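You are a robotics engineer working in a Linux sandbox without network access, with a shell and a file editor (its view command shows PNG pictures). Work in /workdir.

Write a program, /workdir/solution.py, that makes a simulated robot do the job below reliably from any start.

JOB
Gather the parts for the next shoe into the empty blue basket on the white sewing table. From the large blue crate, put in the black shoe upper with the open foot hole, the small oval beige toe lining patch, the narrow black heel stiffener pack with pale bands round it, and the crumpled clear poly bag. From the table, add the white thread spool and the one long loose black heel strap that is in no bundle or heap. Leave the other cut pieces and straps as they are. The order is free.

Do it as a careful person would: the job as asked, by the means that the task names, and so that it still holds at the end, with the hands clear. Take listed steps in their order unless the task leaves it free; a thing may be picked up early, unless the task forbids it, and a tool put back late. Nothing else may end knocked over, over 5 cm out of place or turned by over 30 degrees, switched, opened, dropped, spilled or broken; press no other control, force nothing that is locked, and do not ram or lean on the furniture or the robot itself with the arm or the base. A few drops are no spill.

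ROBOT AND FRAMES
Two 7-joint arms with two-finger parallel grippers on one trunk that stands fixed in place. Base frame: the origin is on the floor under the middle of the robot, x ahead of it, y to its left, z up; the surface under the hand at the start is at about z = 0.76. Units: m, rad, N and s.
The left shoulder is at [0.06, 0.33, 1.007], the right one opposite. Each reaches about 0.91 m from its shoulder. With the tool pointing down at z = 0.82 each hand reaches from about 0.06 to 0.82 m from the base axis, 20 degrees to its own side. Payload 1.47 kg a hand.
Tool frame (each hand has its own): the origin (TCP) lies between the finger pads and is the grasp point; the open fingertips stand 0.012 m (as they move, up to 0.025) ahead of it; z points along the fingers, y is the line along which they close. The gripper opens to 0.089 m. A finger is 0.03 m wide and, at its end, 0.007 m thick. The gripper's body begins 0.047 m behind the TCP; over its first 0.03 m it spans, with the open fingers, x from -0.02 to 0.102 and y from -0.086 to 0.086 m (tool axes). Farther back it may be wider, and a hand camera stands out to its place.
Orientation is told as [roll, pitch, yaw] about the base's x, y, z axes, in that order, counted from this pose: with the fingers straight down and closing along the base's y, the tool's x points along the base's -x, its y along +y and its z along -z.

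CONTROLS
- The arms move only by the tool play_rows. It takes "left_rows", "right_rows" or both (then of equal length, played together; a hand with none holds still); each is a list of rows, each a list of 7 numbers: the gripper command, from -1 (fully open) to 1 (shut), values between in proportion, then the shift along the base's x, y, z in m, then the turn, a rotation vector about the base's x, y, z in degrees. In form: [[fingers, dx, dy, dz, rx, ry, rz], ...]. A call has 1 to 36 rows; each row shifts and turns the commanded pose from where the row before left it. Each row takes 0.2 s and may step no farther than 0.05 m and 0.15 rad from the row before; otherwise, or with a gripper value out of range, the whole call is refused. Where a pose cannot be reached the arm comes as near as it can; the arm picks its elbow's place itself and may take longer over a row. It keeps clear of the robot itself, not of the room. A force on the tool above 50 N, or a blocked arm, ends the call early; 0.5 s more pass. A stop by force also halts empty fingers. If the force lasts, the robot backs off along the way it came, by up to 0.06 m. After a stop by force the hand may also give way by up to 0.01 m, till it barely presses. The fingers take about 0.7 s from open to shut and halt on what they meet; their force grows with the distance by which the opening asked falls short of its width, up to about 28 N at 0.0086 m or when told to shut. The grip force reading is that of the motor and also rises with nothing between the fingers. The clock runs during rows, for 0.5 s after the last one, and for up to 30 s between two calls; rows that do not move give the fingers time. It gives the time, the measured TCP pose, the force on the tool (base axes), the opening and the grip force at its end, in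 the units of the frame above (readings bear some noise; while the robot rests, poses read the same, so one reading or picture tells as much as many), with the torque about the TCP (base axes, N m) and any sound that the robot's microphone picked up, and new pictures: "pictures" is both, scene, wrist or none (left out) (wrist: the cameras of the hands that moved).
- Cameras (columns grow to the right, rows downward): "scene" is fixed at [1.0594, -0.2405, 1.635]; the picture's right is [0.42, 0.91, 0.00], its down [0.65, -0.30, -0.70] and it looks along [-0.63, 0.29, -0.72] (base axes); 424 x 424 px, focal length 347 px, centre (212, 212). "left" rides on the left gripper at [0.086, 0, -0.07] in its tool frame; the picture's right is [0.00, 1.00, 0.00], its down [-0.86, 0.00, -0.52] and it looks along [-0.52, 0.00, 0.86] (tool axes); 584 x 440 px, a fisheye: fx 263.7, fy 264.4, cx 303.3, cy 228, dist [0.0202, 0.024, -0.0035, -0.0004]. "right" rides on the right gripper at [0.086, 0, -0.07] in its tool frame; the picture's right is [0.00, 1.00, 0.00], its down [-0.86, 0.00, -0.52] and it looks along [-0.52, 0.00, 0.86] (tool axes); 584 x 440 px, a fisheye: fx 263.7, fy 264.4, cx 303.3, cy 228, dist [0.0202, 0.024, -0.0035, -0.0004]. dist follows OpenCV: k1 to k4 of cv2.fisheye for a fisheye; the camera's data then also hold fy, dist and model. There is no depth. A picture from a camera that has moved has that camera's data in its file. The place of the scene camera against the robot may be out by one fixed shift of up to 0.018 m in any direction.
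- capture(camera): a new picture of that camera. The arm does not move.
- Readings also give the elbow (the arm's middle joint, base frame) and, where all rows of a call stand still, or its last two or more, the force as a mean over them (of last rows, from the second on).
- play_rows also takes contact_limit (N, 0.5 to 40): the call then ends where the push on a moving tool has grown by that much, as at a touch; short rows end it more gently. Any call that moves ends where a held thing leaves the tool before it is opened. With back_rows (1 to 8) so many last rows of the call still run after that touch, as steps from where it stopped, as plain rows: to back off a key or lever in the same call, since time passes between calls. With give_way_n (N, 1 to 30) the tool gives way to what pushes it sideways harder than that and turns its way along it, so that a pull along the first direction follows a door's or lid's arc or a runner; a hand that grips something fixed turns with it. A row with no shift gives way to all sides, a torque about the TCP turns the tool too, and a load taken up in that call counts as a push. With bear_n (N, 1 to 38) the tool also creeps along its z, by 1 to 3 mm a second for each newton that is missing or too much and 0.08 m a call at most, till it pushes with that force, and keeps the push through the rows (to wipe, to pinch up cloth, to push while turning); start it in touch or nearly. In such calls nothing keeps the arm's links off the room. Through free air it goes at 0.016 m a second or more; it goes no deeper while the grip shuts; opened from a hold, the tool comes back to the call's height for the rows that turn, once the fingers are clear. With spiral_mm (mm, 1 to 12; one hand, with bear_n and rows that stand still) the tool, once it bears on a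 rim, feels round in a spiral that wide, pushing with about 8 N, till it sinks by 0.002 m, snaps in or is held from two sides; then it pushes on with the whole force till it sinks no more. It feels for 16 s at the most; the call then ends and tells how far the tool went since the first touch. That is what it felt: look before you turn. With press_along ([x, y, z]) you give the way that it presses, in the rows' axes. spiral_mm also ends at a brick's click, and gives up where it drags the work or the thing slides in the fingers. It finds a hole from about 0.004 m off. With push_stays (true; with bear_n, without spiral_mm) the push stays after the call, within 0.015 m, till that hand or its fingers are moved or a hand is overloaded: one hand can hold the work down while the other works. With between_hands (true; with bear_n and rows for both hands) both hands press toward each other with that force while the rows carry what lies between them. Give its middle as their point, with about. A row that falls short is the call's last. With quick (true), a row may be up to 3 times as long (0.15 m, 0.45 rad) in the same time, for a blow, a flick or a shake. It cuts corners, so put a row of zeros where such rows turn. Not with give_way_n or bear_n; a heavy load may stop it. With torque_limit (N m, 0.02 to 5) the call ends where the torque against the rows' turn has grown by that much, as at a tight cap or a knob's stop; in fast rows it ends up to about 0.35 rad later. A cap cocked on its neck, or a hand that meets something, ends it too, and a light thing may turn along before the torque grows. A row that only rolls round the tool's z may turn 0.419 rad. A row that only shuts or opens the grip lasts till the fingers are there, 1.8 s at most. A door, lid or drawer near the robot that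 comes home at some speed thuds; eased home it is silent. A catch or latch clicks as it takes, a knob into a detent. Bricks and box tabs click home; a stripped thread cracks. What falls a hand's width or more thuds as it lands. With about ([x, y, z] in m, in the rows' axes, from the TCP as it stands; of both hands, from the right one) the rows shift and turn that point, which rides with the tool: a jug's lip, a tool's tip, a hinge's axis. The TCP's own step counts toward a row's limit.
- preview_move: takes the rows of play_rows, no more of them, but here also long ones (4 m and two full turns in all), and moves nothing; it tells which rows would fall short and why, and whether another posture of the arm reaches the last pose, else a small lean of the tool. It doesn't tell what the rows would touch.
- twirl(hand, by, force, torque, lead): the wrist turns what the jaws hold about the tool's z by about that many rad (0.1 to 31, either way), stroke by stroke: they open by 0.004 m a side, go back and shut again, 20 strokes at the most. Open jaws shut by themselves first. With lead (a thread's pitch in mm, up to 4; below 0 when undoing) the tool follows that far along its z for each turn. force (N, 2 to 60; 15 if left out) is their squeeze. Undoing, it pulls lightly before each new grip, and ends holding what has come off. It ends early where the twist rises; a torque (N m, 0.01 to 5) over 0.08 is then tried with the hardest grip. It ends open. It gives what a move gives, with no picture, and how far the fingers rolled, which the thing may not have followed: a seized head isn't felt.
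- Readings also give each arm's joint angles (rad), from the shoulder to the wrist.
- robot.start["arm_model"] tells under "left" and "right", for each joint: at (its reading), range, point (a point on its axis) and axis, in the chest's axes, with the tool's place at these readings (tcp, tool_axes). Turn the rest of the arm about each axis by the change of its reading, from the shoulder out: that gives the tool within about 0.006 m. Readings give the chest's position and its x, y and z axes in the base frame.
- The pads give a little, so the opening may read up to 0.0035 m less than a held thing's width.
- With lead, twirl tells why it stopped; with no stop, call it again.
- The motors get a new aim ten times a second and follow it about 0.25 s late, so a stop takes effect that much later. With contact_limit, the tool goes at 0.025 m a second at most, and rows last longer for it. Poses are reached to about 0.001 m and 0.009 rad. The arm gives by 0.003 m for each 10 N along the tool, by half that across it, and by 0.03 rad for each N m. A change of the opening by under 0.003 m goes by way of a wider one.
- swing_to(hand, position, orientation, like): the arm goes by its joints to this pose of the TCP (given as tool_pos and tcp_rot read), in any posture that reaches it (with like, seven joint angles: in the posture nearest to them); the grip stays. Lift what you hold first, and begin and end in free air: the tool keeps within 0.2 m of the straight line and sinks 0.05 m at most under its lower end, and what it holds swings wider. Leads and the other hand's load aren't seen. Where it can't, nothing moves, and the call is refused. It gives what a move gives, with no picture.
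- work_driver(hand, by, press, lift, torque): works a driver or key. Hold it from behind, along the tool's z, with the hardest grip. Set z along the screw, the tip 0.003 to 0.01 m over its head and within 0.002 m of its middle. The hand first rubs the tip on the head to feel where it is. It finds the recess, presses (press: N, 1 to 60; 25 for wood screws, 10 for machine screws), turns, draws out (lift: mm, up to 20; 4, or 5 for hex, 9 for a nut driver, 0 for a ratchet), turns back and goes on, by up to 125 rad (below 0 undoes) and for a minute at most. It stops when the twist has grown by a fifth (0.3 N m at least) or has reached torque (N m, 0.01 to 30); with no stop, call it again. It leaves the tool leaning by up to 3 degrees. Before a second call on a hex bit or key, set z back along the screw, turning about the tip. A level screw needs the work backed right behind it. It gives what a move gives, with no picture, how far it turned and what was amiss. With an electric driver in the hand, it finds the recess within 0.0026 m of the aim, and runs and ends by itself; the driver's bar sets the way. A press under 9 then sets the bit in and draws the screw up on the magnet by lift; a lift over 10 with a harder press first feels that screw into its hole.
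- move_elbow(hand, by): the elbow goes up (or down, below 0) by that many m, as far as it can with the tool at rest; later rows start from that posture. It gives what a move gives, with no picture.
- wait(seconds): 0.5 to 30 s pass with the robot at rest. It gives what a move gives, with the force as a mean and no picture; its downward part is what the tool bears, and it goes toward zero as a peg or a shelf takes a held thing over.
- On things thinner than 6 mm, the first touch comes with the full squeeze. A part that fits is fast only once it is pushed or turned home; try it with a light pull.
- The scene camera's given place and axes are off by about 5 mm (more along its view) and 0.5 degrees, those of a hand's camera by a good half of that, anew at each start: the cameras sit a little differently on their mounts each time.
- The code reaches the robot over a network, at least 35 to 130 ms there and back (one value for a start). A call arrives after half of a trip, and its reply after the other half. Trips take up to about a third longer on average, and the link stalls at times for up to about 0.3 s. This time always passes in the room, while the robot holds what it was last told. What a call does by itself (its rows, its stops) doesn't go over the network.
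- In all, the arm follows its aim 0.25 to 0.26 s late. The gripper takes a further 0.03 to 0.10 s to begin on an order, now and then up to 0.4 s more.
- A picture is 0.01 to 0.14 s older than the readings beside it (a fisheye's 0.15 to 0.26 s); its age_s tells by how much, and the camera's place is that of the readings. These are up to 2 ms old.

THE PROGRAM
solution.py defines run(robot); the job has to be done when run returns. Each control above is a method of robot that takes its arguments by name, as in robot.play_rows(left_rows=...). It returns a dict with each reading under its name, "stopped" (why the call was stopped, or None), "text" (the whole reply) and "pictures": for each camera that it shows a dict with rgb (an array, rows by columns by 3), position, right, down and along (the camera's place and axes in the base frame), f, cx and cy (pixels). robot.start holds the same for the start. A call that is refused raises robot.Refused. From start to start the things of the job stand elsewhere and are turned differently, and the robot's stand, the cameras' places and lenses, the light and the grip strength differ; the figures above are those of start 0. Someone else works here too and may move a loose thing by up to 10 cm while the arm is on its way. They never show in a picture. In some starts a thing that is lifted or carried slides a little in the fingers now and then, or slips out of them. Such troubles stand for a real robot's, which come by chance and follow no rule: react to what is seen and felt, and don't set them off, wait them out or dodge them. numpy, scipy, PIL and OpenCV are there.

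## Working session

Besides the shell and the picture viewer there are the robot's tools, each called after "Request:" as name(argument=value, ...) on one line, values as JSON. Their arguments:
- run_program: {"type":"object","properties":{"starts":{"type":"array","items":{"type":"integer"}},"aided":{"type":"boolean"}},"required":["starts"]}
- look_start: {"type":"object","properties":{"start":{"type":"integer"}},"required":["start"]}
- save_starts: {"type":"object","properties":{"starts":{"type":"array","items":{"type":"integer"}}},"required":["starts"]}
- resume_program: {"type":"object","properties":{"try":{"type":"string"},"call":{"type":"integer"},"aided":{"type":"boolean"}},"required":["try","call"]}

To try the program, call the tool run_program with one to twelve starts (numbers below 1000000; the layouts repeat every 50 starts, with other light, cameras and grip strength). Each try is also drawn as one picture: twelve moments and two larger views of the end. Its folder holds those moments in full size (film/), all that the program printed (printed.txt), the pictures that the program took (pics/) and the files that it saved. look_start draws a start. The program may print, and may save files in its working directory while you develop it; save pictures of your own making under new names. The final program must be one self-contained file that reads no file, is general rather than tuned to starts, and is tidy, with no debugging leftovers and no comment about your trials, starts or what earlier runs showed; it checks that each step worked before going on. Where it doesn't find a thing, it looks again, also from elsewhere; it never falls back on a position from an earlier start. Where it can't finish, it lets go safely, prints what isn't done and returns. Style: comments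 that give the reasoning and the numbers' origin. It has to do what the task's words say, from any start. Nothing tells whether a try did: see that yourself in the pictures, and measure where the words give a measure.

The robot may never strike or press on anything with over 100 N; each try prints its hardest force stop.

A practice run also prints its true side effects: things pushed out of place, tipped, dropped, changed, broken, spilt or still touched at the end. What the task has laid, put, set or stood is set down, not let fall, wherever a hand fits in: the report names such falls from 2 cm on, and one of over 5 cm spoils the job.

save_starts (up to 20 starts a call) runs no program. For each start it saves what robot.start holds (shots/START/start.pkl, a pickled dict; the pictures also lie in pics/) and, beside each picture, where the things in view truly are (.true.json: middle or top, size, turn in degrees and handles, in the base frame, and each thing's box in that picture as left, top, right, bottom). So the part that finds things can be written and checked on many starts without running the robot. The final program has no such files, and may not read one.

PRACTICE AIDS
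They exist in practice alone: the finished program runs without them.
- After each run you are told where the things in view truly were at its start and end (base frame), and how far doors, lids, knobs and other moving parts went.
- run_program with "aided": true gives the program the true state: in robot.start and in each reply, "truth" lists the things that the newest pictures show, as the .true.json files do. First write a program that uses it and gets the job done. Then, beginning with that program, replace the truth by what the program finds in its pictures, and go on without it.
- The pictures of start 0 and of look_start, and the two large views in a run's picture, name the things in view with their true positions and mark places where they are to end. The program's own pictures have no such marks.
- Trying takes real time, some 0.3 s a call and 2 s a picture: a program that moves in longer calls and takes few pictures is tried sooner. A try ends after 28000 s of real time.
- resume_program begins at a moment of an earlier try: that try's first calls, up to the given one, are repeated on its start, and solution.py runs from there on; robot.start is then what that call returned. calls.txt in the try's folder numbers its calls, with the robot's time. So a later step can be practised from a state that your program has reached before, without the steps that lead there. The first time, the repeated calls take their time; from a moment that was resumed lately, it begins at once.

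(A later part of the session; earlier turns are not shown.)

Request:
run_program(starts=[600,601,602,603,604,605,606,607,608,609])

```text
start 600: the program ran to its end; ended at 334 s after 156 calls; force stops 0; side effects: none; picture: runs/053_start600/film.png
truly, at the start (base frame, m): shoe upper middle [0.536, 0.453, 0.674]; blue basket middle [0.405, -0.254, 0.813], turned -9.0 degrees; toe lining patch middle [0.648, 0.244, 0.719]; black heel stiffener pack middle [0.679, 0.247, 0.689], turned -90.0 degrees; empty poly bag middle [0.78, 0.33, 0.676]; white thread spool middle [0.516, 0.049, 0.786], turned -105.0 degrees; long loose heel strap middle [0.616, -0.004, 0.761]; eye guard middle [0.673, -0.363, 0.988], turned to 0.0 degrees (shut 0.0, open 80.0)
truly, at the end (base frame, m): shoe upper middle [0.406, -0.303, 0.781]; blue basket middle [0.405, -0.254, 0.813], turned -9.0 degrees; toe lining patch middle [0.403, -0.311, 0.767]; black heel stiffener pack middle [0.375, -0.207, 0.794], turned -97.0 degrees; empty poly bag middle [0.36, -0.273, 0.81]; white thread spool middle [0.505, -0.236, 0.79], turned 136.0 degrees; cut quarter piece middle [0.71, 0.49, 0.662]; cut quarter piece middle [0.715, 0.48, 0.66]; cut quarter piece middle [0.675, 0.5, 0.661]; red basket middle [0.988, 0.374, 0.829], turned -27.0 degrees; cut quarter piece middle [0.69, 0.54, 0.664]; cut quarter piece middle [0.71, 0.55, 0.661]; black insole board pack middle [0.626, 0.45, 0.617], turned -90.0 degrees; cut quarter piece middle [0.68, 0.57, 0.66]; sole-shaped cloth blank middle [0.975, 0.389, 0.768]; stitch length dial middle [0.66, -0.57, 1.112], turned to 0.0 degrees (shut -60.0, open 60.0)
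truly, parts that move: eye guard turns from 0 (shut) to 80 (open) degrees: 0 at the start, 0 to 0 on the way, 0 at the end; pre-tension knob turns from -60 (shut) to 60 (open) degrees: 0 at the start, 0 to 0 on the way, 0 at the end; presser lifter turns from 0 (shut) to 60 (open) degrees: -0 at the start, -0 to -0 on the way, -0 at the end; thread tension knob turns from -60 (shut) to 60 (open) degrees: 0 at the start, 0 to 0 on the way, 0 at the end; speed dial turns from -60 (shut) to 60 (open) degrees: -60 at the start, -60 to -60 on the way, -60 at the end; needle bar slides from 0 (shut) to 32 (open) mm: 0 at the start, 0 to 0 on the way, 0 at the end; presser roller turns from 0 (shut) to 360 (open) degrees: 0 at the start, 0 to 0 on the way, 0 at the end; presser bar slides from 0 (shut) to 13 (open) mm: -0 at the start, -0 to -0 on the way, -0 at the end
All six parts are in the basket.

start 601: the program ran to its end; ended at 328 s after 159 calls; force stops 0; side effects: none; picture: runs/053_start601/film.png
truly, at the start (base frame, m): shoe upper middle [0.586, 0.403, 0.674]; blue basket middle [0.382, -0.308, 0.813], turned 88.0 degrees; toe lining patch middle [0.698, 0.194, 0.719]; black heel stiffener pack middle [0.729, 0.197, 0.689], turned -90.0 degrees; empty poly bag middle [0.83, 0.28, 0.676]; white thread spool middle [0.643, 0.0, 0.786], turned -160.0 degrees; long loose heel strap middle [0.666, -0.054, 0.761]
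truly, at the end (base frame, m): shoe upper middle [0.429, -0.292, 0.778]; blue basket middle [0.382, -0.308, 0.813], turned 88.0 degrees; toe lining patch middle [0.42, -0.32, 0.766]; black heel stiffener pack middle [0.349, -0.271, 0.795], turned 178.0 degrees; empty poly bag middle [0.433, -0.248, 0.817]; white thread spool middle [0.344, -0.415, 0.79], turned -120.0 degrees; long loose heel strap middle [0.447, -0.257, 0.767]; cut quarter piece middle [0.76, 0.44, 0.662]; cut quarter piece middle [0.765, 0.43, 0.66]; cut quarter piece middle [0.725, 0.45, 0.661]; red basket middle [1.038, 0.323, 0.829], turned -27.0 degrees; cut quarter piece middle [0.74, 0.49, 0.664]; cut quarter piece middle [0.76, 0.5, 0.661]; black insole board pack middle [0.676, 0.4, 0.617], turned -90.0 degrees; sole-shaped cloth blank middle [1.025, 0.338, 0.768]; cut quarter piece middle [0.73, 0.52, 0.66]
truly, parts that move: eye guard turns from 0 (shut) to 80 (open) degrees: 0 at the start, 0 to 0 on the way, 0 at the end; thread tension knob turns from -60 (shut) to 60 (open) degrees: 0 at the start, 0 to 0 on the way, 0 at the end; presser lifter turns from 0 (shut) to 60 (open) degrees: -0 at the start, -0 to -0 on the way, -0 at the end; pre-tension knob turns from -60 (shut) to 60 (open) degrees: 0 at the start, 0 to 0 on the way, 0 at the end; needle bar slides from 0 (shut) to 32 (open) mm: 0 at the start, 0 to 0 on the way, 0 at the end; presser roller turns from 0 (shut) to 360 (open) degrees: 0 at the start, 0 to 0 on the way, 0 at the end; presser bar slides from 0 (shut) to 13 (open) mm: -0 at the start, -0 to -0 on the way, -0 at the end; feed wheel turns from 0 (shut) to 360 (open) degrees: 0 at the start, 0 to 0 on the way, 0 at the end
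All six parts are in the basket.

start 602: the program ran to its end; ended at 336 s after 170 calls; force stops 0; side effects: none; picture: runs/053_start602/film.png
truly, at the start (base frame, m): shoe upper middle [0.536, 0.403, 0.674]; blue basket middle [0.359, -0.079, 0.813], turned 7.0 degrees; toe lining patch middle [0.648, 0.194, 0.719]; black heel stiffener pack middle [0.679, 0.197, 0.689], turned -90.0 degrees; empty poly bag middle [0.78, 0.28, 0.676]; white thread spool middle [0.698, -0.021, 0.786], turned -148.0 degrees; long loose heel strap middle [0.616, -0.054, 0.761]
truly, at the end (base frame, m): shoe upper middle [0.377, -0.127, 0.777]; blue basket middle [0.359, -0.079, 0.813], turned 7.0 degrees; toe lining patch middle [0.376, -0.097, 0.765]; black heel stiffener pack middle [0.325, -0.05, 0.795], turned -83.0 degrees; empty poly bag middle [0.365, -0.133, 0.806]; white thread spool middle [0.445, -0.037, 0.79], turned -108.0 degrees; long loose heel strap middle [0.328, -0.164, 0.767]; cut quarter piece middle [0.71, 0.44, 0.662]; cut quarter piece middle [0.715, 0.43, 0.66]; cut quarter piece middle [0.675, 0.45, 0.661]; red basket middle [0.988, 0.324, 0.829], turned -27.0 degrees; cut quarter piece middle [0.69, 0.49, 0.664]; thread tension knob middle [0.651, -0.478, 1.062], turned to 0.0 degrees (shut -60.0, open 60.0); presser lifter middle [0.633, -0.508, 1.034], turned to -0.0 degrees (shut 0.0, open 60.0); cut quarter piece middle [0.71, 0.5, 0.661]; black insole board pack middle [0.626, 0.4, 0.617], turned -90.0 degrees
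truly, parts that move: pre-tension knob turns from -60 (shut) to 60 (open) degrees: 0 at the start, 0 to 0 on the way, 0 at the end; thread tension knob turns from -60 (shut) to 60 (open) degrees: 0 at the start, 0 to 0 on the way, 0 at the end; presser lifter turns from 0 (shut) to 60 (open) degrees: -0 at the start, -0 to -0 on the way, -0 at the end; stitch length dial turns from -60 (shut) to 60 (open) degrees: 0 at the start, 0 to 0 on the way, 0 at the end; eye guard turns from 0 (shut) to 80 (open) degrees: 0 at the start, 0 to 0 on the way, 0 at the end
black heel stiffener pack: stopped in row 7 (left hand): the held thing left the tool; the commanded pose is now the measured one
All six parts are in the basket.

start 603: the program ran to its end; ended at 309 s after 157 calls; force stops 0; side effects: none; picture: runs/053_start603/film.png
truly, at the start (base frame, m): shoe upper middle [0.586, 0.403, 0.674]; blue basket middle [0.464, -0.059, 0.813], turned -3.0 degrees; toe lining patch middle [0.698, 0.194, 0.719]; black heel stiffener pack middle [0.729, 0.197, 0.689], turned -90.0 degrees; empty poly bag middle [0.83, 0.28, 0.676]; white thread spool middle [0.766, -0.023, 0.786], turned -13.0 degrees; long loose heel strap middle [0.666, -0.054, 0.762]
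truly, at the end (base frame, m): shoe upper middle [0.508, -0.107, 0.778]; blue basket middle [0.492, -0.059, 0.813], turned -4.0 degrees; toe lining patch middle [0.503, -0.086, 0.768]; black heel stiffener pack middle [0.452, -0.015, 0.795], turned -93.0 degrees; empty poly bag middle [0.461, -0.091, 0.804]; white thread spool middle [0.601, -0.029, 0.79], turned 28.0 degrees; long loose heel strap middle [0.693, -0.052, 0.764]; cut quarter piece middle [0.76, 0.44, 0.662]; cut quarter piece middle [0.765, 0.43, 0.66]; cut quarter piece middle [0.725, 0.45, 0.661]; cut quarter piece middle [0.74, 0.49, 0.664]; red basket middle [1.038, 0.324, 0.829], turned -27.0 degrees; cut quarter piece middle [0.76, 0.5, 0.661]; pre-tension knob middle [0.704, -0.477, 1.115], turned to 0.0 degrees (shut -60.0, open 60.0); black insole board pack middle [0.676, 0.4, 0.617], turned -90.0 degrees; cut quarter piece middle [0.73, 0.52, 0.66]
truly, parts that move: pre-tension knob turns from -60 (shut) to 60 (open) degrees: 0 at the start, 0 to 0 on the way, 0 at the end; thread tension knob turns from -60 (shut) to 60 (open) degrees: 0 at the start, 0 to 0 on the way, 0 at the end; presser lifter turns from 0 (shut) to 60 (open) degrees: -0 at the start, -0 to -0 on the way, -0 at the end; eye guard turns from 0 (shut) to 80 (open) degrees: 0 at the start, 0 to 0 on the way, 0 at the end
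long loose heel strap: it is caught in the basket
Not seen in the basket: long loose heel strap

start 604: the program ran to its end; ended at 312 s after 152 calls; force stops 0; side effects: none; picture: runs/053_start604/film.png
truly, at the start (base frame, m): shoe upper middle [0.586, 0.503, 0.674]; blue basket middle [0.43, -0.05, 0.813], turned -90.0 degrees; toe lining patch middle [0.698, 0.294, 0.719]; black heel stiffener pack middle [0.729, 0.297, 0.689], turned -90.0 degrees; empty poly bag middle [0.83, 0.38, 0.676]; white thread spool middle [0.627, 0.116, 0.786], turned 22.0 degrees; long loose heel strap middle [0.666, 0.046, 0.761]; eye guard middle [0.723, -0.313, 0.988], turned to 0.0 degrees (shut 0.0, open 80.0); pre-tension knob middle [0.704, -0.377, 1.115], turned to 0.0 degrees (shut -60.0, open 60.0); thread tension knob middle [0.701, -0.378, 1.062], turned to 0.0 degrees (shut -60.0, open 60.0); needle bar middle [0.772, -0.312, 1.016], slid to 0.0 (shut 0.0, open 0.032)
truly, at the end (base frame, m): shoe upper middle [0.475, -0.03, 0.777]; blue basket middle [0.43, -0.051, 0.813], turned -90.0 degrees; toe lining patch middle [0.466, -0.059, 0.768]; black heel stiffener pack middle [0.397, -0.011, 0.795], turned 180.0 degrees; empty poly bag middle [0.465, -0.016, 0.805]; white thread spool middle [0.398, -0.155, 0.79], turned 82.0 degrees; long loose heel strap middle [0.481, 0.015, 0.768]; cut quarter piece middle [0.76, 0.54, 0.662]; cut quarter piece middle [0.765, 0.53, 0.66]; cut quarter piece middle [0.725, 0.55, 0.661]; red basket middle [1.039, 0.424, 0.829], turned -27.0 degrees; cut quarter piece middle [0.74, 0.59, 0.664]; cut quarter piece middle [0.76, 0.6, 0.661]; pre-tension knob middle [0.704, -0.377, 1.115],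 turned to 0.0 degrees (shut -60.0, open 60.0); black insole board pack middle [0.676, 0.5, 0.617], turned -90.0 degrees; cut quarter piece middle [0.73, 0.62, 0.66]
truly, parts that move: eye guard turns from 0 (shut) to 80 (open) degrees: 0 at the start, 0 to 0 on the way, 0 at the end; pre-tension knob turns from -60 (shut) to 60 (open) degrees: 0 at the start, 0 to 0 on the way, 0 at the end; thread tension knob turns from -60 (shut) to 60 (open) degrees: 0 at the start, 0 to 0 on the way, 0 at the end; needle bar slides from 0 (shut) to 32 (open) mm: 0 at the start, 0 to 0 on the way, 0 at the end; presser lifter turns from 0 (shut) to 60 (open) degrees: -0 at the start, -0 to -0 on the way, -0 at the end; stitch length dial turns from -60 (shut) to 60 (open) degrees: 0 at the start, 0 to 0 on the way, 0 at the end; presser roller turns from 0 (shut) to 360 (open) degrees: 0 at the start, 0 to 0 on the way, 0 at the end
All six parts are in the basket.

start 605: the program ran to its end; ended at 322 s after 153 calls; force stops 0; side effects: none; picture: runs/053_start605/film.png
truly, at the start (base frame, m): shoe upper middle [0.586, 0.403, 0.674]; blue basket middle [0.431, -0.204, 0.813], turned 2.0 degrees; toe lining patch middle [0.698, 0.194, 0.719]; black heel stiffener pack middle [0.729, 0.197, 0.689], turned -90.0 degrees; empty poly bag middle [0.83, 0.28, 0.676]; white thread spool middle [0.635, -0.019, 0.786], turned -156.0 degrees; long loose heel strap middle [0.666, -0.054, 0.761]
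truly, at the end (base frame, m): shoe upper middle [0.445, -0.251, 0.781]; blue basket middle [0.431, -0.204, 0.813], turned 2.0 degrees; toe lining patch middle [0.436, -0.242, 0.769]; black heel stiffener pack middle [0.389, -0.166, 0.794], turned -87.0 degrees; empty poly bag middle [0.405, -0.26, 0.811]; white thread spool middle [0.536, -0.167, 0.79], turned 28.0 degrees; long loose heel strap middle [0.382, -0.235, 0.766]; cut quarter piece middle [0.76, 0.44, 0.662]; cut quarter piece middle [0.765, 0.43, 0.66]; cut quarter piece middle [0.725, 0.45, 0.661]; red basket middle [1.038, 0.324, 0.829], turned -27.0 degrees; cut quarter piece middle [0.74, 0.49, 0.664]; cut quarter piece middle [0.76, 0.5, 0.661]; black insole board pack middle [0.676, 0.4, 0.617], turned -90.0 degrees; cut quarter piece middle [0.73, 0.52, 0.66]; sole-shaped cloth blank middle [1.025, 0.339, 0.768]
truly, parts that move: pre-tension knob turns from -60 (shut) to 60 (open) degrees: 0 at the start, 0 to 0 on the way, 0 at the end; presser lifter turns from 0 (shut) to 60 (open) degrees: -0 at the start, -0 to -0 on the way, -0 at the end; thread tension knob turns from -60 (shut) to 60 (open) degrees: 0 at the start, 0 to 0 on the way, 0 at the end; stitch length dial turns from -60 (shut) to 60 (open) degrees: 0 at the start, 0 to 0 on the way, 0 at the end; eye guard turns from 0 (shut) to 80 (open) degrees: 0 at the start, 0 to 0 on the way, 0 at the end; needle bar slides from 0 (shut) to 32 (open) mm: 0 at the start, 0 to 0 on the way, 0 at the end; presser roller turns from 0 (shut) to 360 (open) degrees: 0 at the start, 0 to 0 on the way, 0 at the end; feed wheel turns from 0 (shut) to 360 (open) degrees: 0 at the start, 0 to 0 on the way, 0 at the end
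white thread spool: the fingers are empty
All six parts are in the basket.

start 606: the program ran to its end; ended at 322 s after 151 calls; force stops 0; side effects: none; picture: runs/053_start606/film.png
truly, at the start (base frame, m): shoe upper middle [0.536, 0.453, 0.674]; blue basket middle [0.363, -0.028, 0.813], turned 80.0 degrees; toe lining patch middle [0.648, 0.244, 0.719]; black heel stiffener pack middle [0.679, 0.247, 0.689], turned -90.0 degrees; empty poly bag middle [0.78, 0.33, 0.676]; white thread spool middle [0.588, -0.035, 0.786], turned 12.0 degrees; long loose heel strap middle [0.616, -0.004, 0.761]; eye guard middle [0.673, -0.363, 0.988], turned to 0.0 degrees (shut 0.0, open 80.0); pre-tension knob middle [0.654, -0.427, 1.115], turned to 0.0 degrees (shut -60.0, open 60.0)
truly, at the end (base frame, m): shoe upper middle [0.411, -0.02, 0.778]; blue basket middle [0.363, -0.028, 0.813], turned 80.0 degrees; toe lining patch middle [0.395, -0.042, 0.77]; black heel stiffener pack middle [0.332, 0.008, 0.795], turned 169.0 degrees; empty poly bag middle [0.397, -0.004, 0.8]; white thread spool middle [0.311, -0.127, 0.79], turned 92.0 degrees; cut quarter piece middle [0.71, 0.49, 0.662]; cut quarter piece middle [0.715, 0.48, 0.66]; cut quarter piece middle [0.675, 0.5, 0.661]; pre-tension knob middle [0.654, -0.427, 1.115], turned to 0.0 degrees (shut -60.0, open 60.0); cut quarter piece middle [0.69, 0.54, 0.664]; red basket middle [0.988, 0.374, 0.829], turned -27.0 degrees; thread tension knob middle [0.651, -0.428, 1.062], turned to 0.0 degrees (shut -60.0, open 60.0); presser lifter middle [0.633, -0.458, 1.034], turned to -0.0 degrees (shut 0.0, open 60.0); cut quarter piece middle [0.71, 0.55, 0.661]; black insole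 board pack middle [0.626, 0.45, 0.617], turned -90.0 degrees
truly, parts that move: eye guard turns from 0 (shut) to 80 (open) degrees: 0 at the start, 0 to 0 on the way, 0 at the end; pre-tension knob turns from -60 (shut) to 60 (open) degrees: 0 at the start, 0 to 0 on the way, 0 at the end; thread tension knob turns from -60 (shut) to 60 (open) degrees: 0 at the start, 0 to 0 on the way, 0 at the end; presser lifter turns from 0 (shut) to 60 (open) degrees: -0 at the start, -0 to -0 on the way, -0 at the end; stitch length dial turns from -60 (shut) to 60 (open) degrees: 0 at the start, 0 to 0 on the way, 0 at the end
All six parts are in the basket.

start 607: the program ran to its end; ended at 323 s after 155 calls; force stops 0; side effects: none; picture: runs/053_start607/film.png
truly, at the start (base frame, m): shoe upper middle [0.536, 0.503, 0.674]; blue basket middle [0.41, -0.238, 0.813], turned -111.0 degrees; toe lining patch middle [0.648, 0.294, 0.719]; black heel stiffener pack middle [0.679, 0.297, 0.689], turned -90.0 degrees; empty poly bag middle [0.78, 0.38, 0.676]; white thread spool middle [0.548, 0.078, 0.786], turned -113.0 degrees; long loose heel strap middle [0.616, 0.046, 0.761]; eye guard middle [0.673, -0.313, 0.988], turned to 0.0 degrees (shut 0.0, open 80.0); pre-tension knob middle [0.654, -0.377, 1.115], turned to 0.0 degrees (shut -60.0, open 60.0); thread tension knob middle [0.651, -0.378, 1.062], turned to 0.0 degrees (shut -60.0, open 60.0); needle bar middle [0.722, -0.312, 1.016], slid to 0.0 (shut 0.0, open 0.032); presser bar middle [0.738, -0.304, 0.994], slid to -0.0 (shut 0.0, open 0.013); presser lifter middle [0.633, -0.408, 1.034], turned to -0.0 degrees (shut 0.0, open 60.0); presser roller middle [0.722,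 -0.306, 0.944], turned to 0.0 degrees (shut 0.0, open 360.0); pink-lined heel strap middle [0.732, -0.019, 0.778]; banded heel strap middle [0.72, -0.093, 0.773]
truly, at the end (base frame, m): shoe upper middle [0.459, -0.232, 0.78]; blue basket middle [0.41, -0.238, 0.813], turned -111.0 degrees; toe lining patch middle [0.435, -0.256, 0.767]; black heel stiffener pack middle [0.38, -0.185, 0.794], turned 152.0 degrees; empty poly bag middle [0.434, -0.233, 0.809]; white thread spool middle [0.334, -0.321, 0.79], turned -133.0 degrees; long loose heel strap middle [0.44, -0.196, 0.766]; cut quarter piece middle [0.71, 0.54, 0.662]; cut quarter piece middle [0.715, 0.53, 0.66]; cut quarter piece middle [0.675, 0.55, 0.661]; red basket middle [0.988, 0.424, 0.829], turned -27.0 degrees; cut quarter piece middle [0.69, 0.59, 0.664]; cut quarter piece middle [0.71, 0.6, 0.661]; stitch length dial middle [0.66, -0.52, 1.112], turned to 0.0 degrees (shut -60.0, open 60.0); black insole board pack middle [0.626, 0.5, 0.617], turned -90.0 degrees; cut quarter piece middle [0.68, 0.62, 0.66]
truly, parts that move: eye guard turns from 0 (shut) to 80 (open) degrees: 0 at the start, 0 to 0 on the way, 0 at the end; pre-tension knob turns from -60 (shut) to 60 (open) degrees: 0 at the start, 0 to 0 on the way, 0 at the end; thread tension knob turns from -60 (shut) to 60 (open) degrees: 0 at the start, 0 to 0 on the way, 0 at the end; needle bar slides from 0 (shut) to 32 (open) mm: 0 at the start, 0 to 0 on the way, 0 at the end; presser bar slides from 0 (shut) to 13 (open) mm: -0 at the start, -0 to -0 on the way, -0 at the end; presser lifter turns from 0 (shut) to 60 (open) degrees: -0 at the start, -0 to -0 on the way, -0 at the end; presser roller turns from 0 (shut) to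 360 (open) degrees: 0 at the start, 0 to 0 on the way, 0 at the end; stitch length dial turns from -60 (shut) to 60 (open) degrees: 0 at the start, 0 to 0 on the way, 0 at the end
All six parts are in the basket.

start 608: the program ran to its end; ended at 311 s after 152 calls; force stops 0; side effects: none; picture: runs/053_start608/film.png
truly, at the start (base frame, m): shoe upper middle [0.536, 0.553, 0.674]; blue basket middle [0.363, 0.086, 0.813], turned -12.0 degrees; toe lining patch middle [0.648, 0.344, 0.719]; black heel stiffener pack middle [0.679, 0.347, 0.689], turned -90.0 degrees; empty poly bag middle [0.78, 0.43, 0.676]; white thread spool middle [0.693, 0.126, 0.786], turned -3.0 degrees; long loose heel strap middle [0.616, 0.096, 0.761]; pre-tension knob middle [0.654, -0.327, 1.115], turned to 0.0 degrees (shut -60.0, open 60.0); thread tension knob middle [0.651, -0.328, 1.062], turned to 0.0 degrees (shut -60.0, open 60.0); needle bar middle [0.722, -0.262, 1.016], slid to 0.0 (shut 0.0, open 0.032); presser lifter middle [0.633, -0.358, 1.034], turned to -0.0 degrees (shut 0.0, open 60.0)
truly, at the end (base frame, m): shoe upper middle [0.365, 0.037, 0.778]; blue basket middle [0.364, 0.086, 0.813], turned -12.0 degrees; toe lining patch middle [0.371, 0.052, 0.771]; black heel stiffener pack middle [0.337, 0.131, 0.795], turned -98.0 degrees; empty poly bag middle [0.317, 0.044, 0.823]; white thread spool middle [0.474, 0.097, 0.79], turned -168.0 degrees; cut quarter piece middle [0.71, 0.59, 0.662]; cut quarter piece middle [0.715, 0.58, 0.66]; cut quarter piece middle [0.675, 0.6, 0.661]; pre-tension knob middle [0.654, -0.327, 1.115], turned to 0.0 degrees (shut -60.0, open 60.0); red basket middle [0.989, 0.474, 0.829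], turned -27.0 degrees; cut quarter piece middle [0.69, 0.64, 0.664]; presser lifter middle [0.633, -0.358, 1.034], turned to -0.0 degrees (shut 0.0, open 60.0); thread tension knob middle [0.651, -0.328, 1.062], turned to 0.0 degrees (shut -60.0, open 60.0); cut quarter piece middle [0.71, 0.65, 0.661]; black insole board pack middle [0.626, 0.55, 0.617], turned -90.0 degrees
truly, parts that move: pre-tension knob turns from -60 (shut) to 60 (open) degrees: 0 at the start, 0 to 0 on the way, 0 at the end; thread tension knob turns from -60 (shut) to 60 (open) degrees: 0 at the start, 0 to 0 on the way, 0 at the end; needle bar slides from 0 (shut) to 32 (open) mm: 0 at the start, 0 to 0 on the way, 0 at the end; presser lifter turns from 0 (shut) to 60 (open) degrees: -0 at the start, -0 to -0 on the way, -0 at the end; stitch length dial turns from -60 (shut) to 60 (open) degrees: 0 at the start, 0 to 0 on the way, 0 at the end; green sew key slides from 0 (shut) to 2 (open) mm: -0 at the start, -0 to -0 on the way, -0 at the end; eye guard turns from 0 (shut) to 80 (open) degrees: 0 at the start, 0 to 0 on the way, 0 at the end
All six parts are in the basket.

start 609: the program ran to its end; ended at 336 s after 161 calls; force stops 0; side effects: none; picture: runs/053_start609/film.png
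truly, at the start (base frame, m): shoe upper middle [0.536, 0.404, 0.674]; blue basket middle [0.404, -0.321, 0.813], turned 177.0 degrees; toe lining patch middle [0.648, 0.194, 0.719]; black heel stiffener pack middle [0.679, 0.197, 0.689], turned -90.0 degrees; empty poly bag middle [0.78, 0.28, 0.676]; white thread spool middle [0.576, -0.098, 0.786], turned 176.0 degrees; long loose heel strap middle [0.616, -0.054, 0.761]
truly, at the end (base frame, m): shoe upper middle [0.418, -0.368, 0.778]; blue basket middle [0.405, -0.321, 0.813], turned 177.0 degrees; toe lining patch middle [0.411, -0.337, 0.766]; black heel stiffener pack middle [0.372, -0.281, 0.795], turned -93.0 degrees; empty poly bag middle [0.373, -0.36, 0.804]; white thread spool middle [0.5, -0.292, 0.79], turned 156.0 degrees; long loose heel strap middle [0.378, -0.386, 0.771]; cut quarter piece middle [0.71, 0.44, 0.662]; cut quarter piece middle [0.715, 0.43, 0.66]; cut quarter piece middle [0.675, 0.45, 0.661]; cut quarter piece middle [0.69, 0.49, 0.664]; red basket middle [0.988, 0.324, 0.829], turned -27.0 degrees; cut quarter piece middle [0.71, 0.5, 0.661]; black insole board pack middle [0.626, 0.4, 0.617], turned -90.0 degrees; cut quarter piece middle [0.68, 0.52, 0.66]; sole-shaped cloth blank middle [0.975, 0.339, 0.768]
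truly, parts that move: stitch length dial turns from -60 (shut) to 60 (open) degrees: 0 at the start, 0 to 0 on the way, 0 at the end; green sew key slides from 0 (shut) to 2 (open) mm: -0 at the start, -0 to -0 on the way, -0 at the end; presser lifter turns from 0 (shut) to 60 (open) degrees: -0 at the start, -0 to -0 on the way, -0 at the end; pre-tension knob turns from -60 (shut) to 60 (open) degrees: 0 at the start, 0 to 0 on the way, 0 at the end; counter reset key slides from 0 (shut) to 2 (open) mm: -0 at the start, -0 to -0 on the way, -0 at the end; eye guard turns from 0 (shut) to 80 (open) degrees: 0 at the start, 0 to 0 on the way, 0 at the end; thread tension knob turns from -60 (shut) to 60 (open) degrees: 0 at the start, 0 to 0 on the way, 0 at the end; needle bar slides from 0 (shut) to 32 (open) mm: 0 at the start, 0 to 0 on the way, 0 at the end
All six parts are in the basket.
```

```bash
cd /workdir; cp solution.py dev/solution_053.py.txt; rm -rf src_053; cp -r src src_053; cat dev/checks.py; python3 dev/checks.py /tmp/m.png runs/053_start60*
```

```text
"montage of the pictures taken from straight above the basket: python3 dev/checks.py out run..."
import sys,glob,json,numpy as np
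from PIL import Image,ImageDraw
rows=[]
for d in sys.argv[2:]:
    row=[]
    for f in sorted(glob.glob(d+'/pics/*.json')):
        if 'scene' in f or '/000_' in f: continue
        j=json.load(open(f))
        if abs(j['position'][2]-1.135)<0.02:
            im=Image.open(f[:-4]+'png').convert('RGB').crop((133,10,473,350)).resize((190,190));ImageDraw.Draw(im).text((2,2),d.split('start')[1]+' '+f.split('/')[-1][:5],fill=(255,255,0));row.append(im)
    rows.append(row)
W=max(map(len,rows));M=Image.new('RGB',(190*W,190*len(rows)))
for i,r in enumerate(rows):
    for k,im in enumerate(r): M.paste(im,(190*k,190*i))
M.save(sys.argv[1]);print(M.size)
(1520, 1900)
```

View /tmp/m.png

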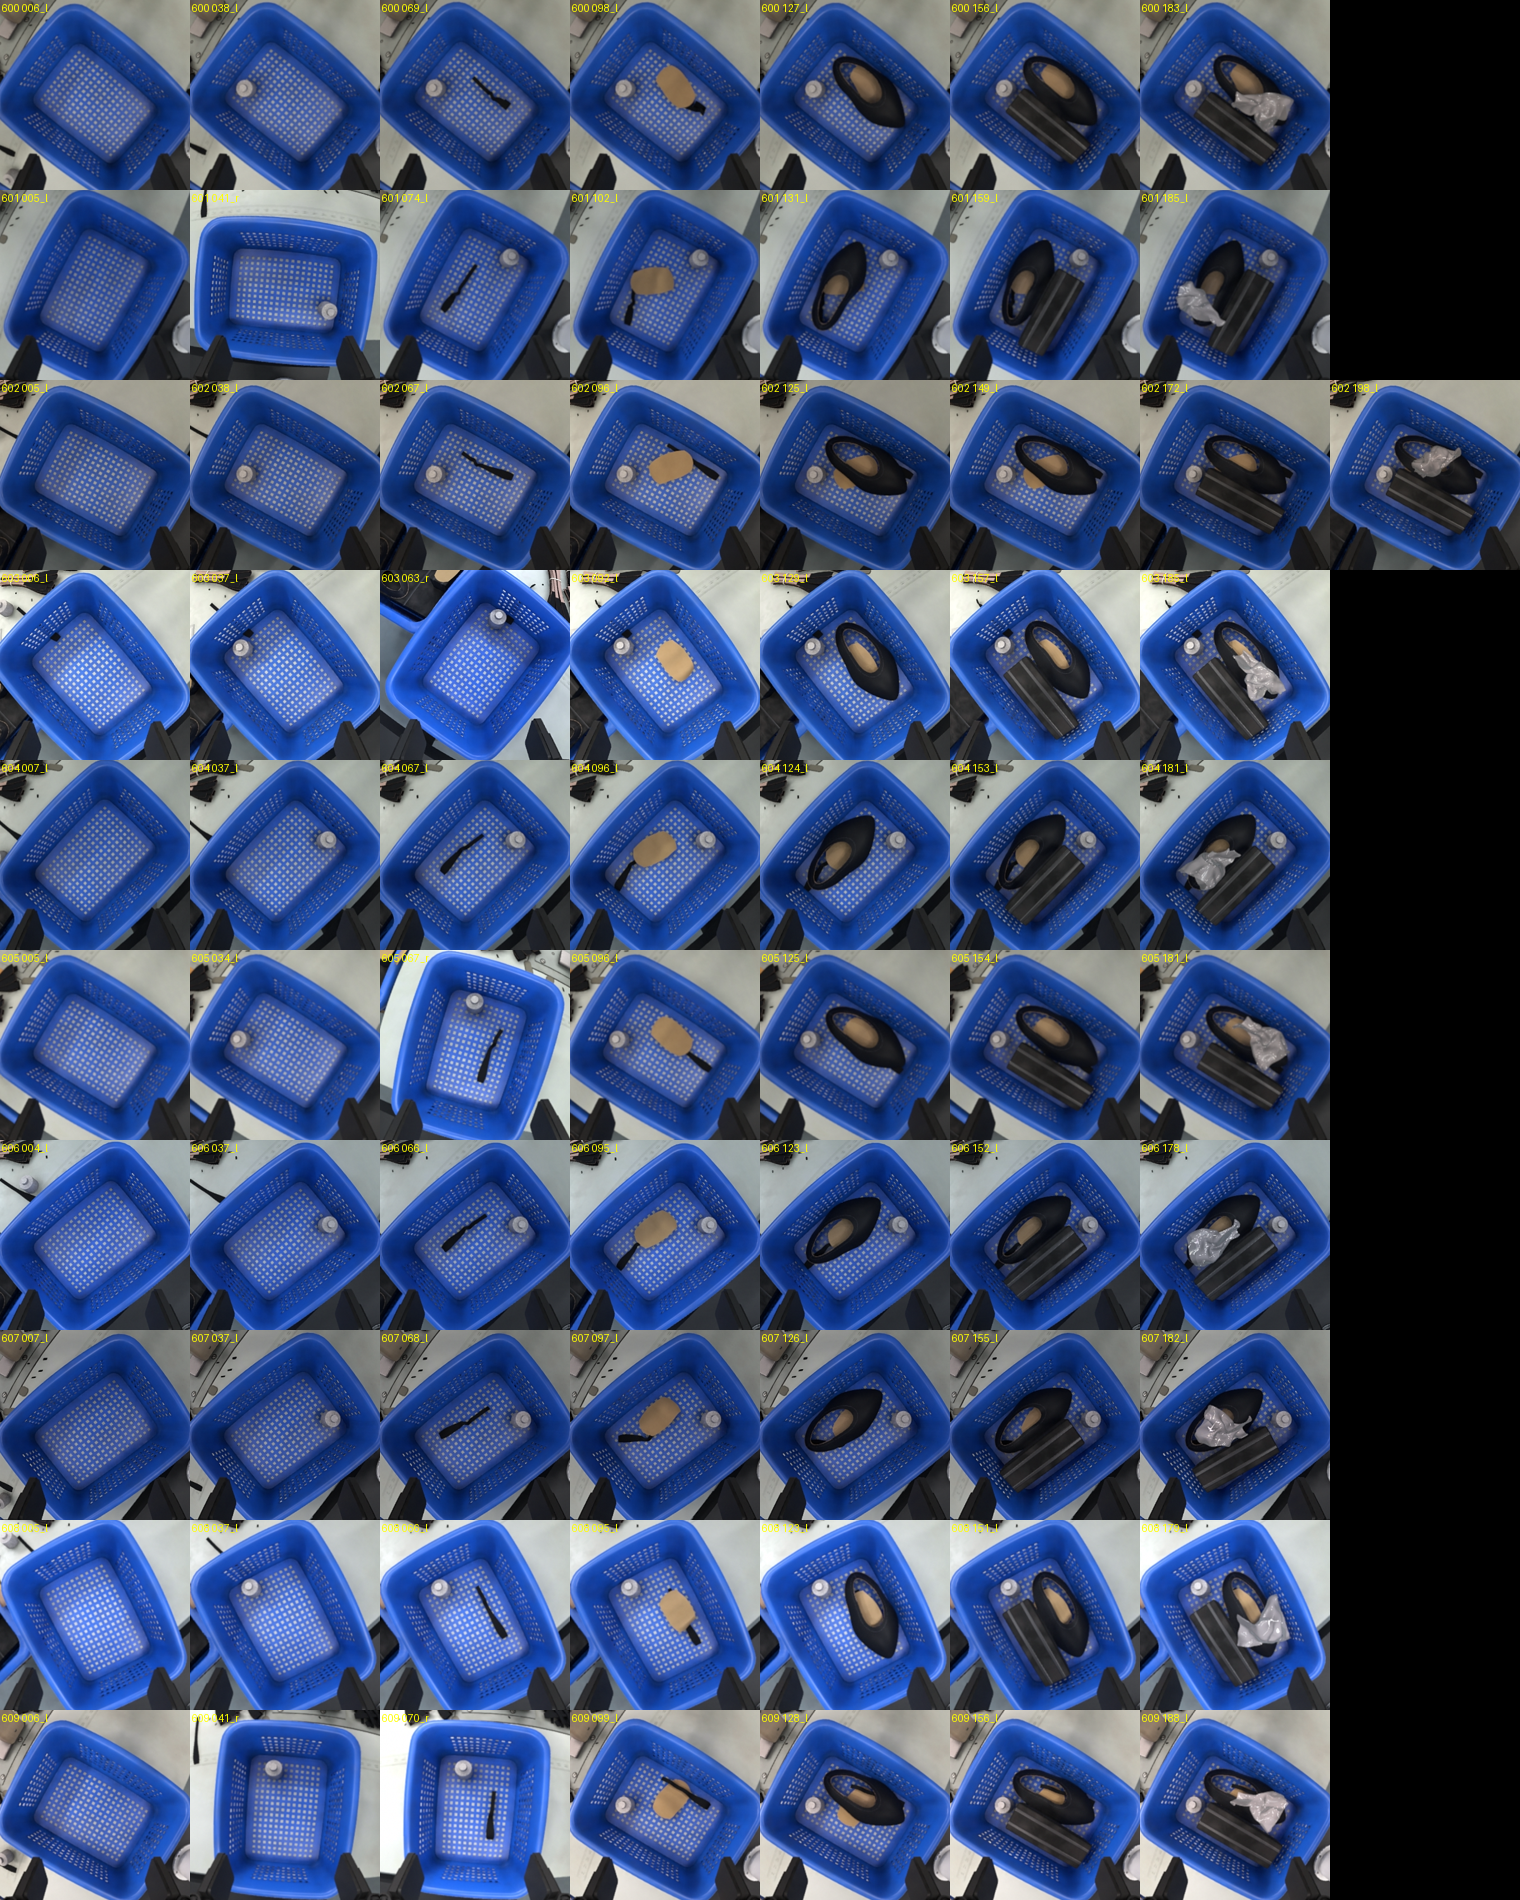

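```bash
cd /workdir; sed -n 14,36p runs/053_start605/calls.txt | tr '\n' ';'; ls runs/053_start605/pics | grep png | head -12 | tr '\n' ' '; python3 - <<'E'
import cv2,glob,numpy as np
out=[]
for f in sorted(glob.glob('runs/053_start605/pics/0[12][0-9]_right.png')+glob.glob('runs/053_start605/pics/03[0-3]_right.png')):
    im=cv2.resize(cv2.imread(f)[90:290,190:430],None,fx=2,fy=2,interpolation=cv2.INTER_CUBIC);cv2.putText(im,f[-13:],(3,14),0,.5,(0,255,255));out.append(im)
cv2.imwrite('/tmp/m.png',np.hstack(out))
E
```

```text
14 25.9 s play_rows;15 26.6 s play_rows;16 28.5 s play_rows;17 31.2 s play_rows;18 32.9 s play_rows;19 34.7 s play_rows;20 41.6 s play_rows;21 42.4 s play_rows;22 45.4 s play_rows;23 47.4 s play_rows;24 49.0 s play_rows;25 51.8 s swing_to;26 52.8 s play_rows;27 54.8 s swing_to;28 55.6 s play_rows;29 56.4 s play_rows;30 58.8 s swing_to;31 61.3 s swing_to;32 63.6 s swing_to;33 66.2 s swing_to;34 67.7 s play_rows;35 68.5 s play_rows;36 70.1 s play_rows;000_left.png 000_right.png 000_scene.png 005_left.png 011_left.png 016_left.png 019_left.png 028_right.png 034_left.png 038_left.png 046_right.png 054_left.png 
```

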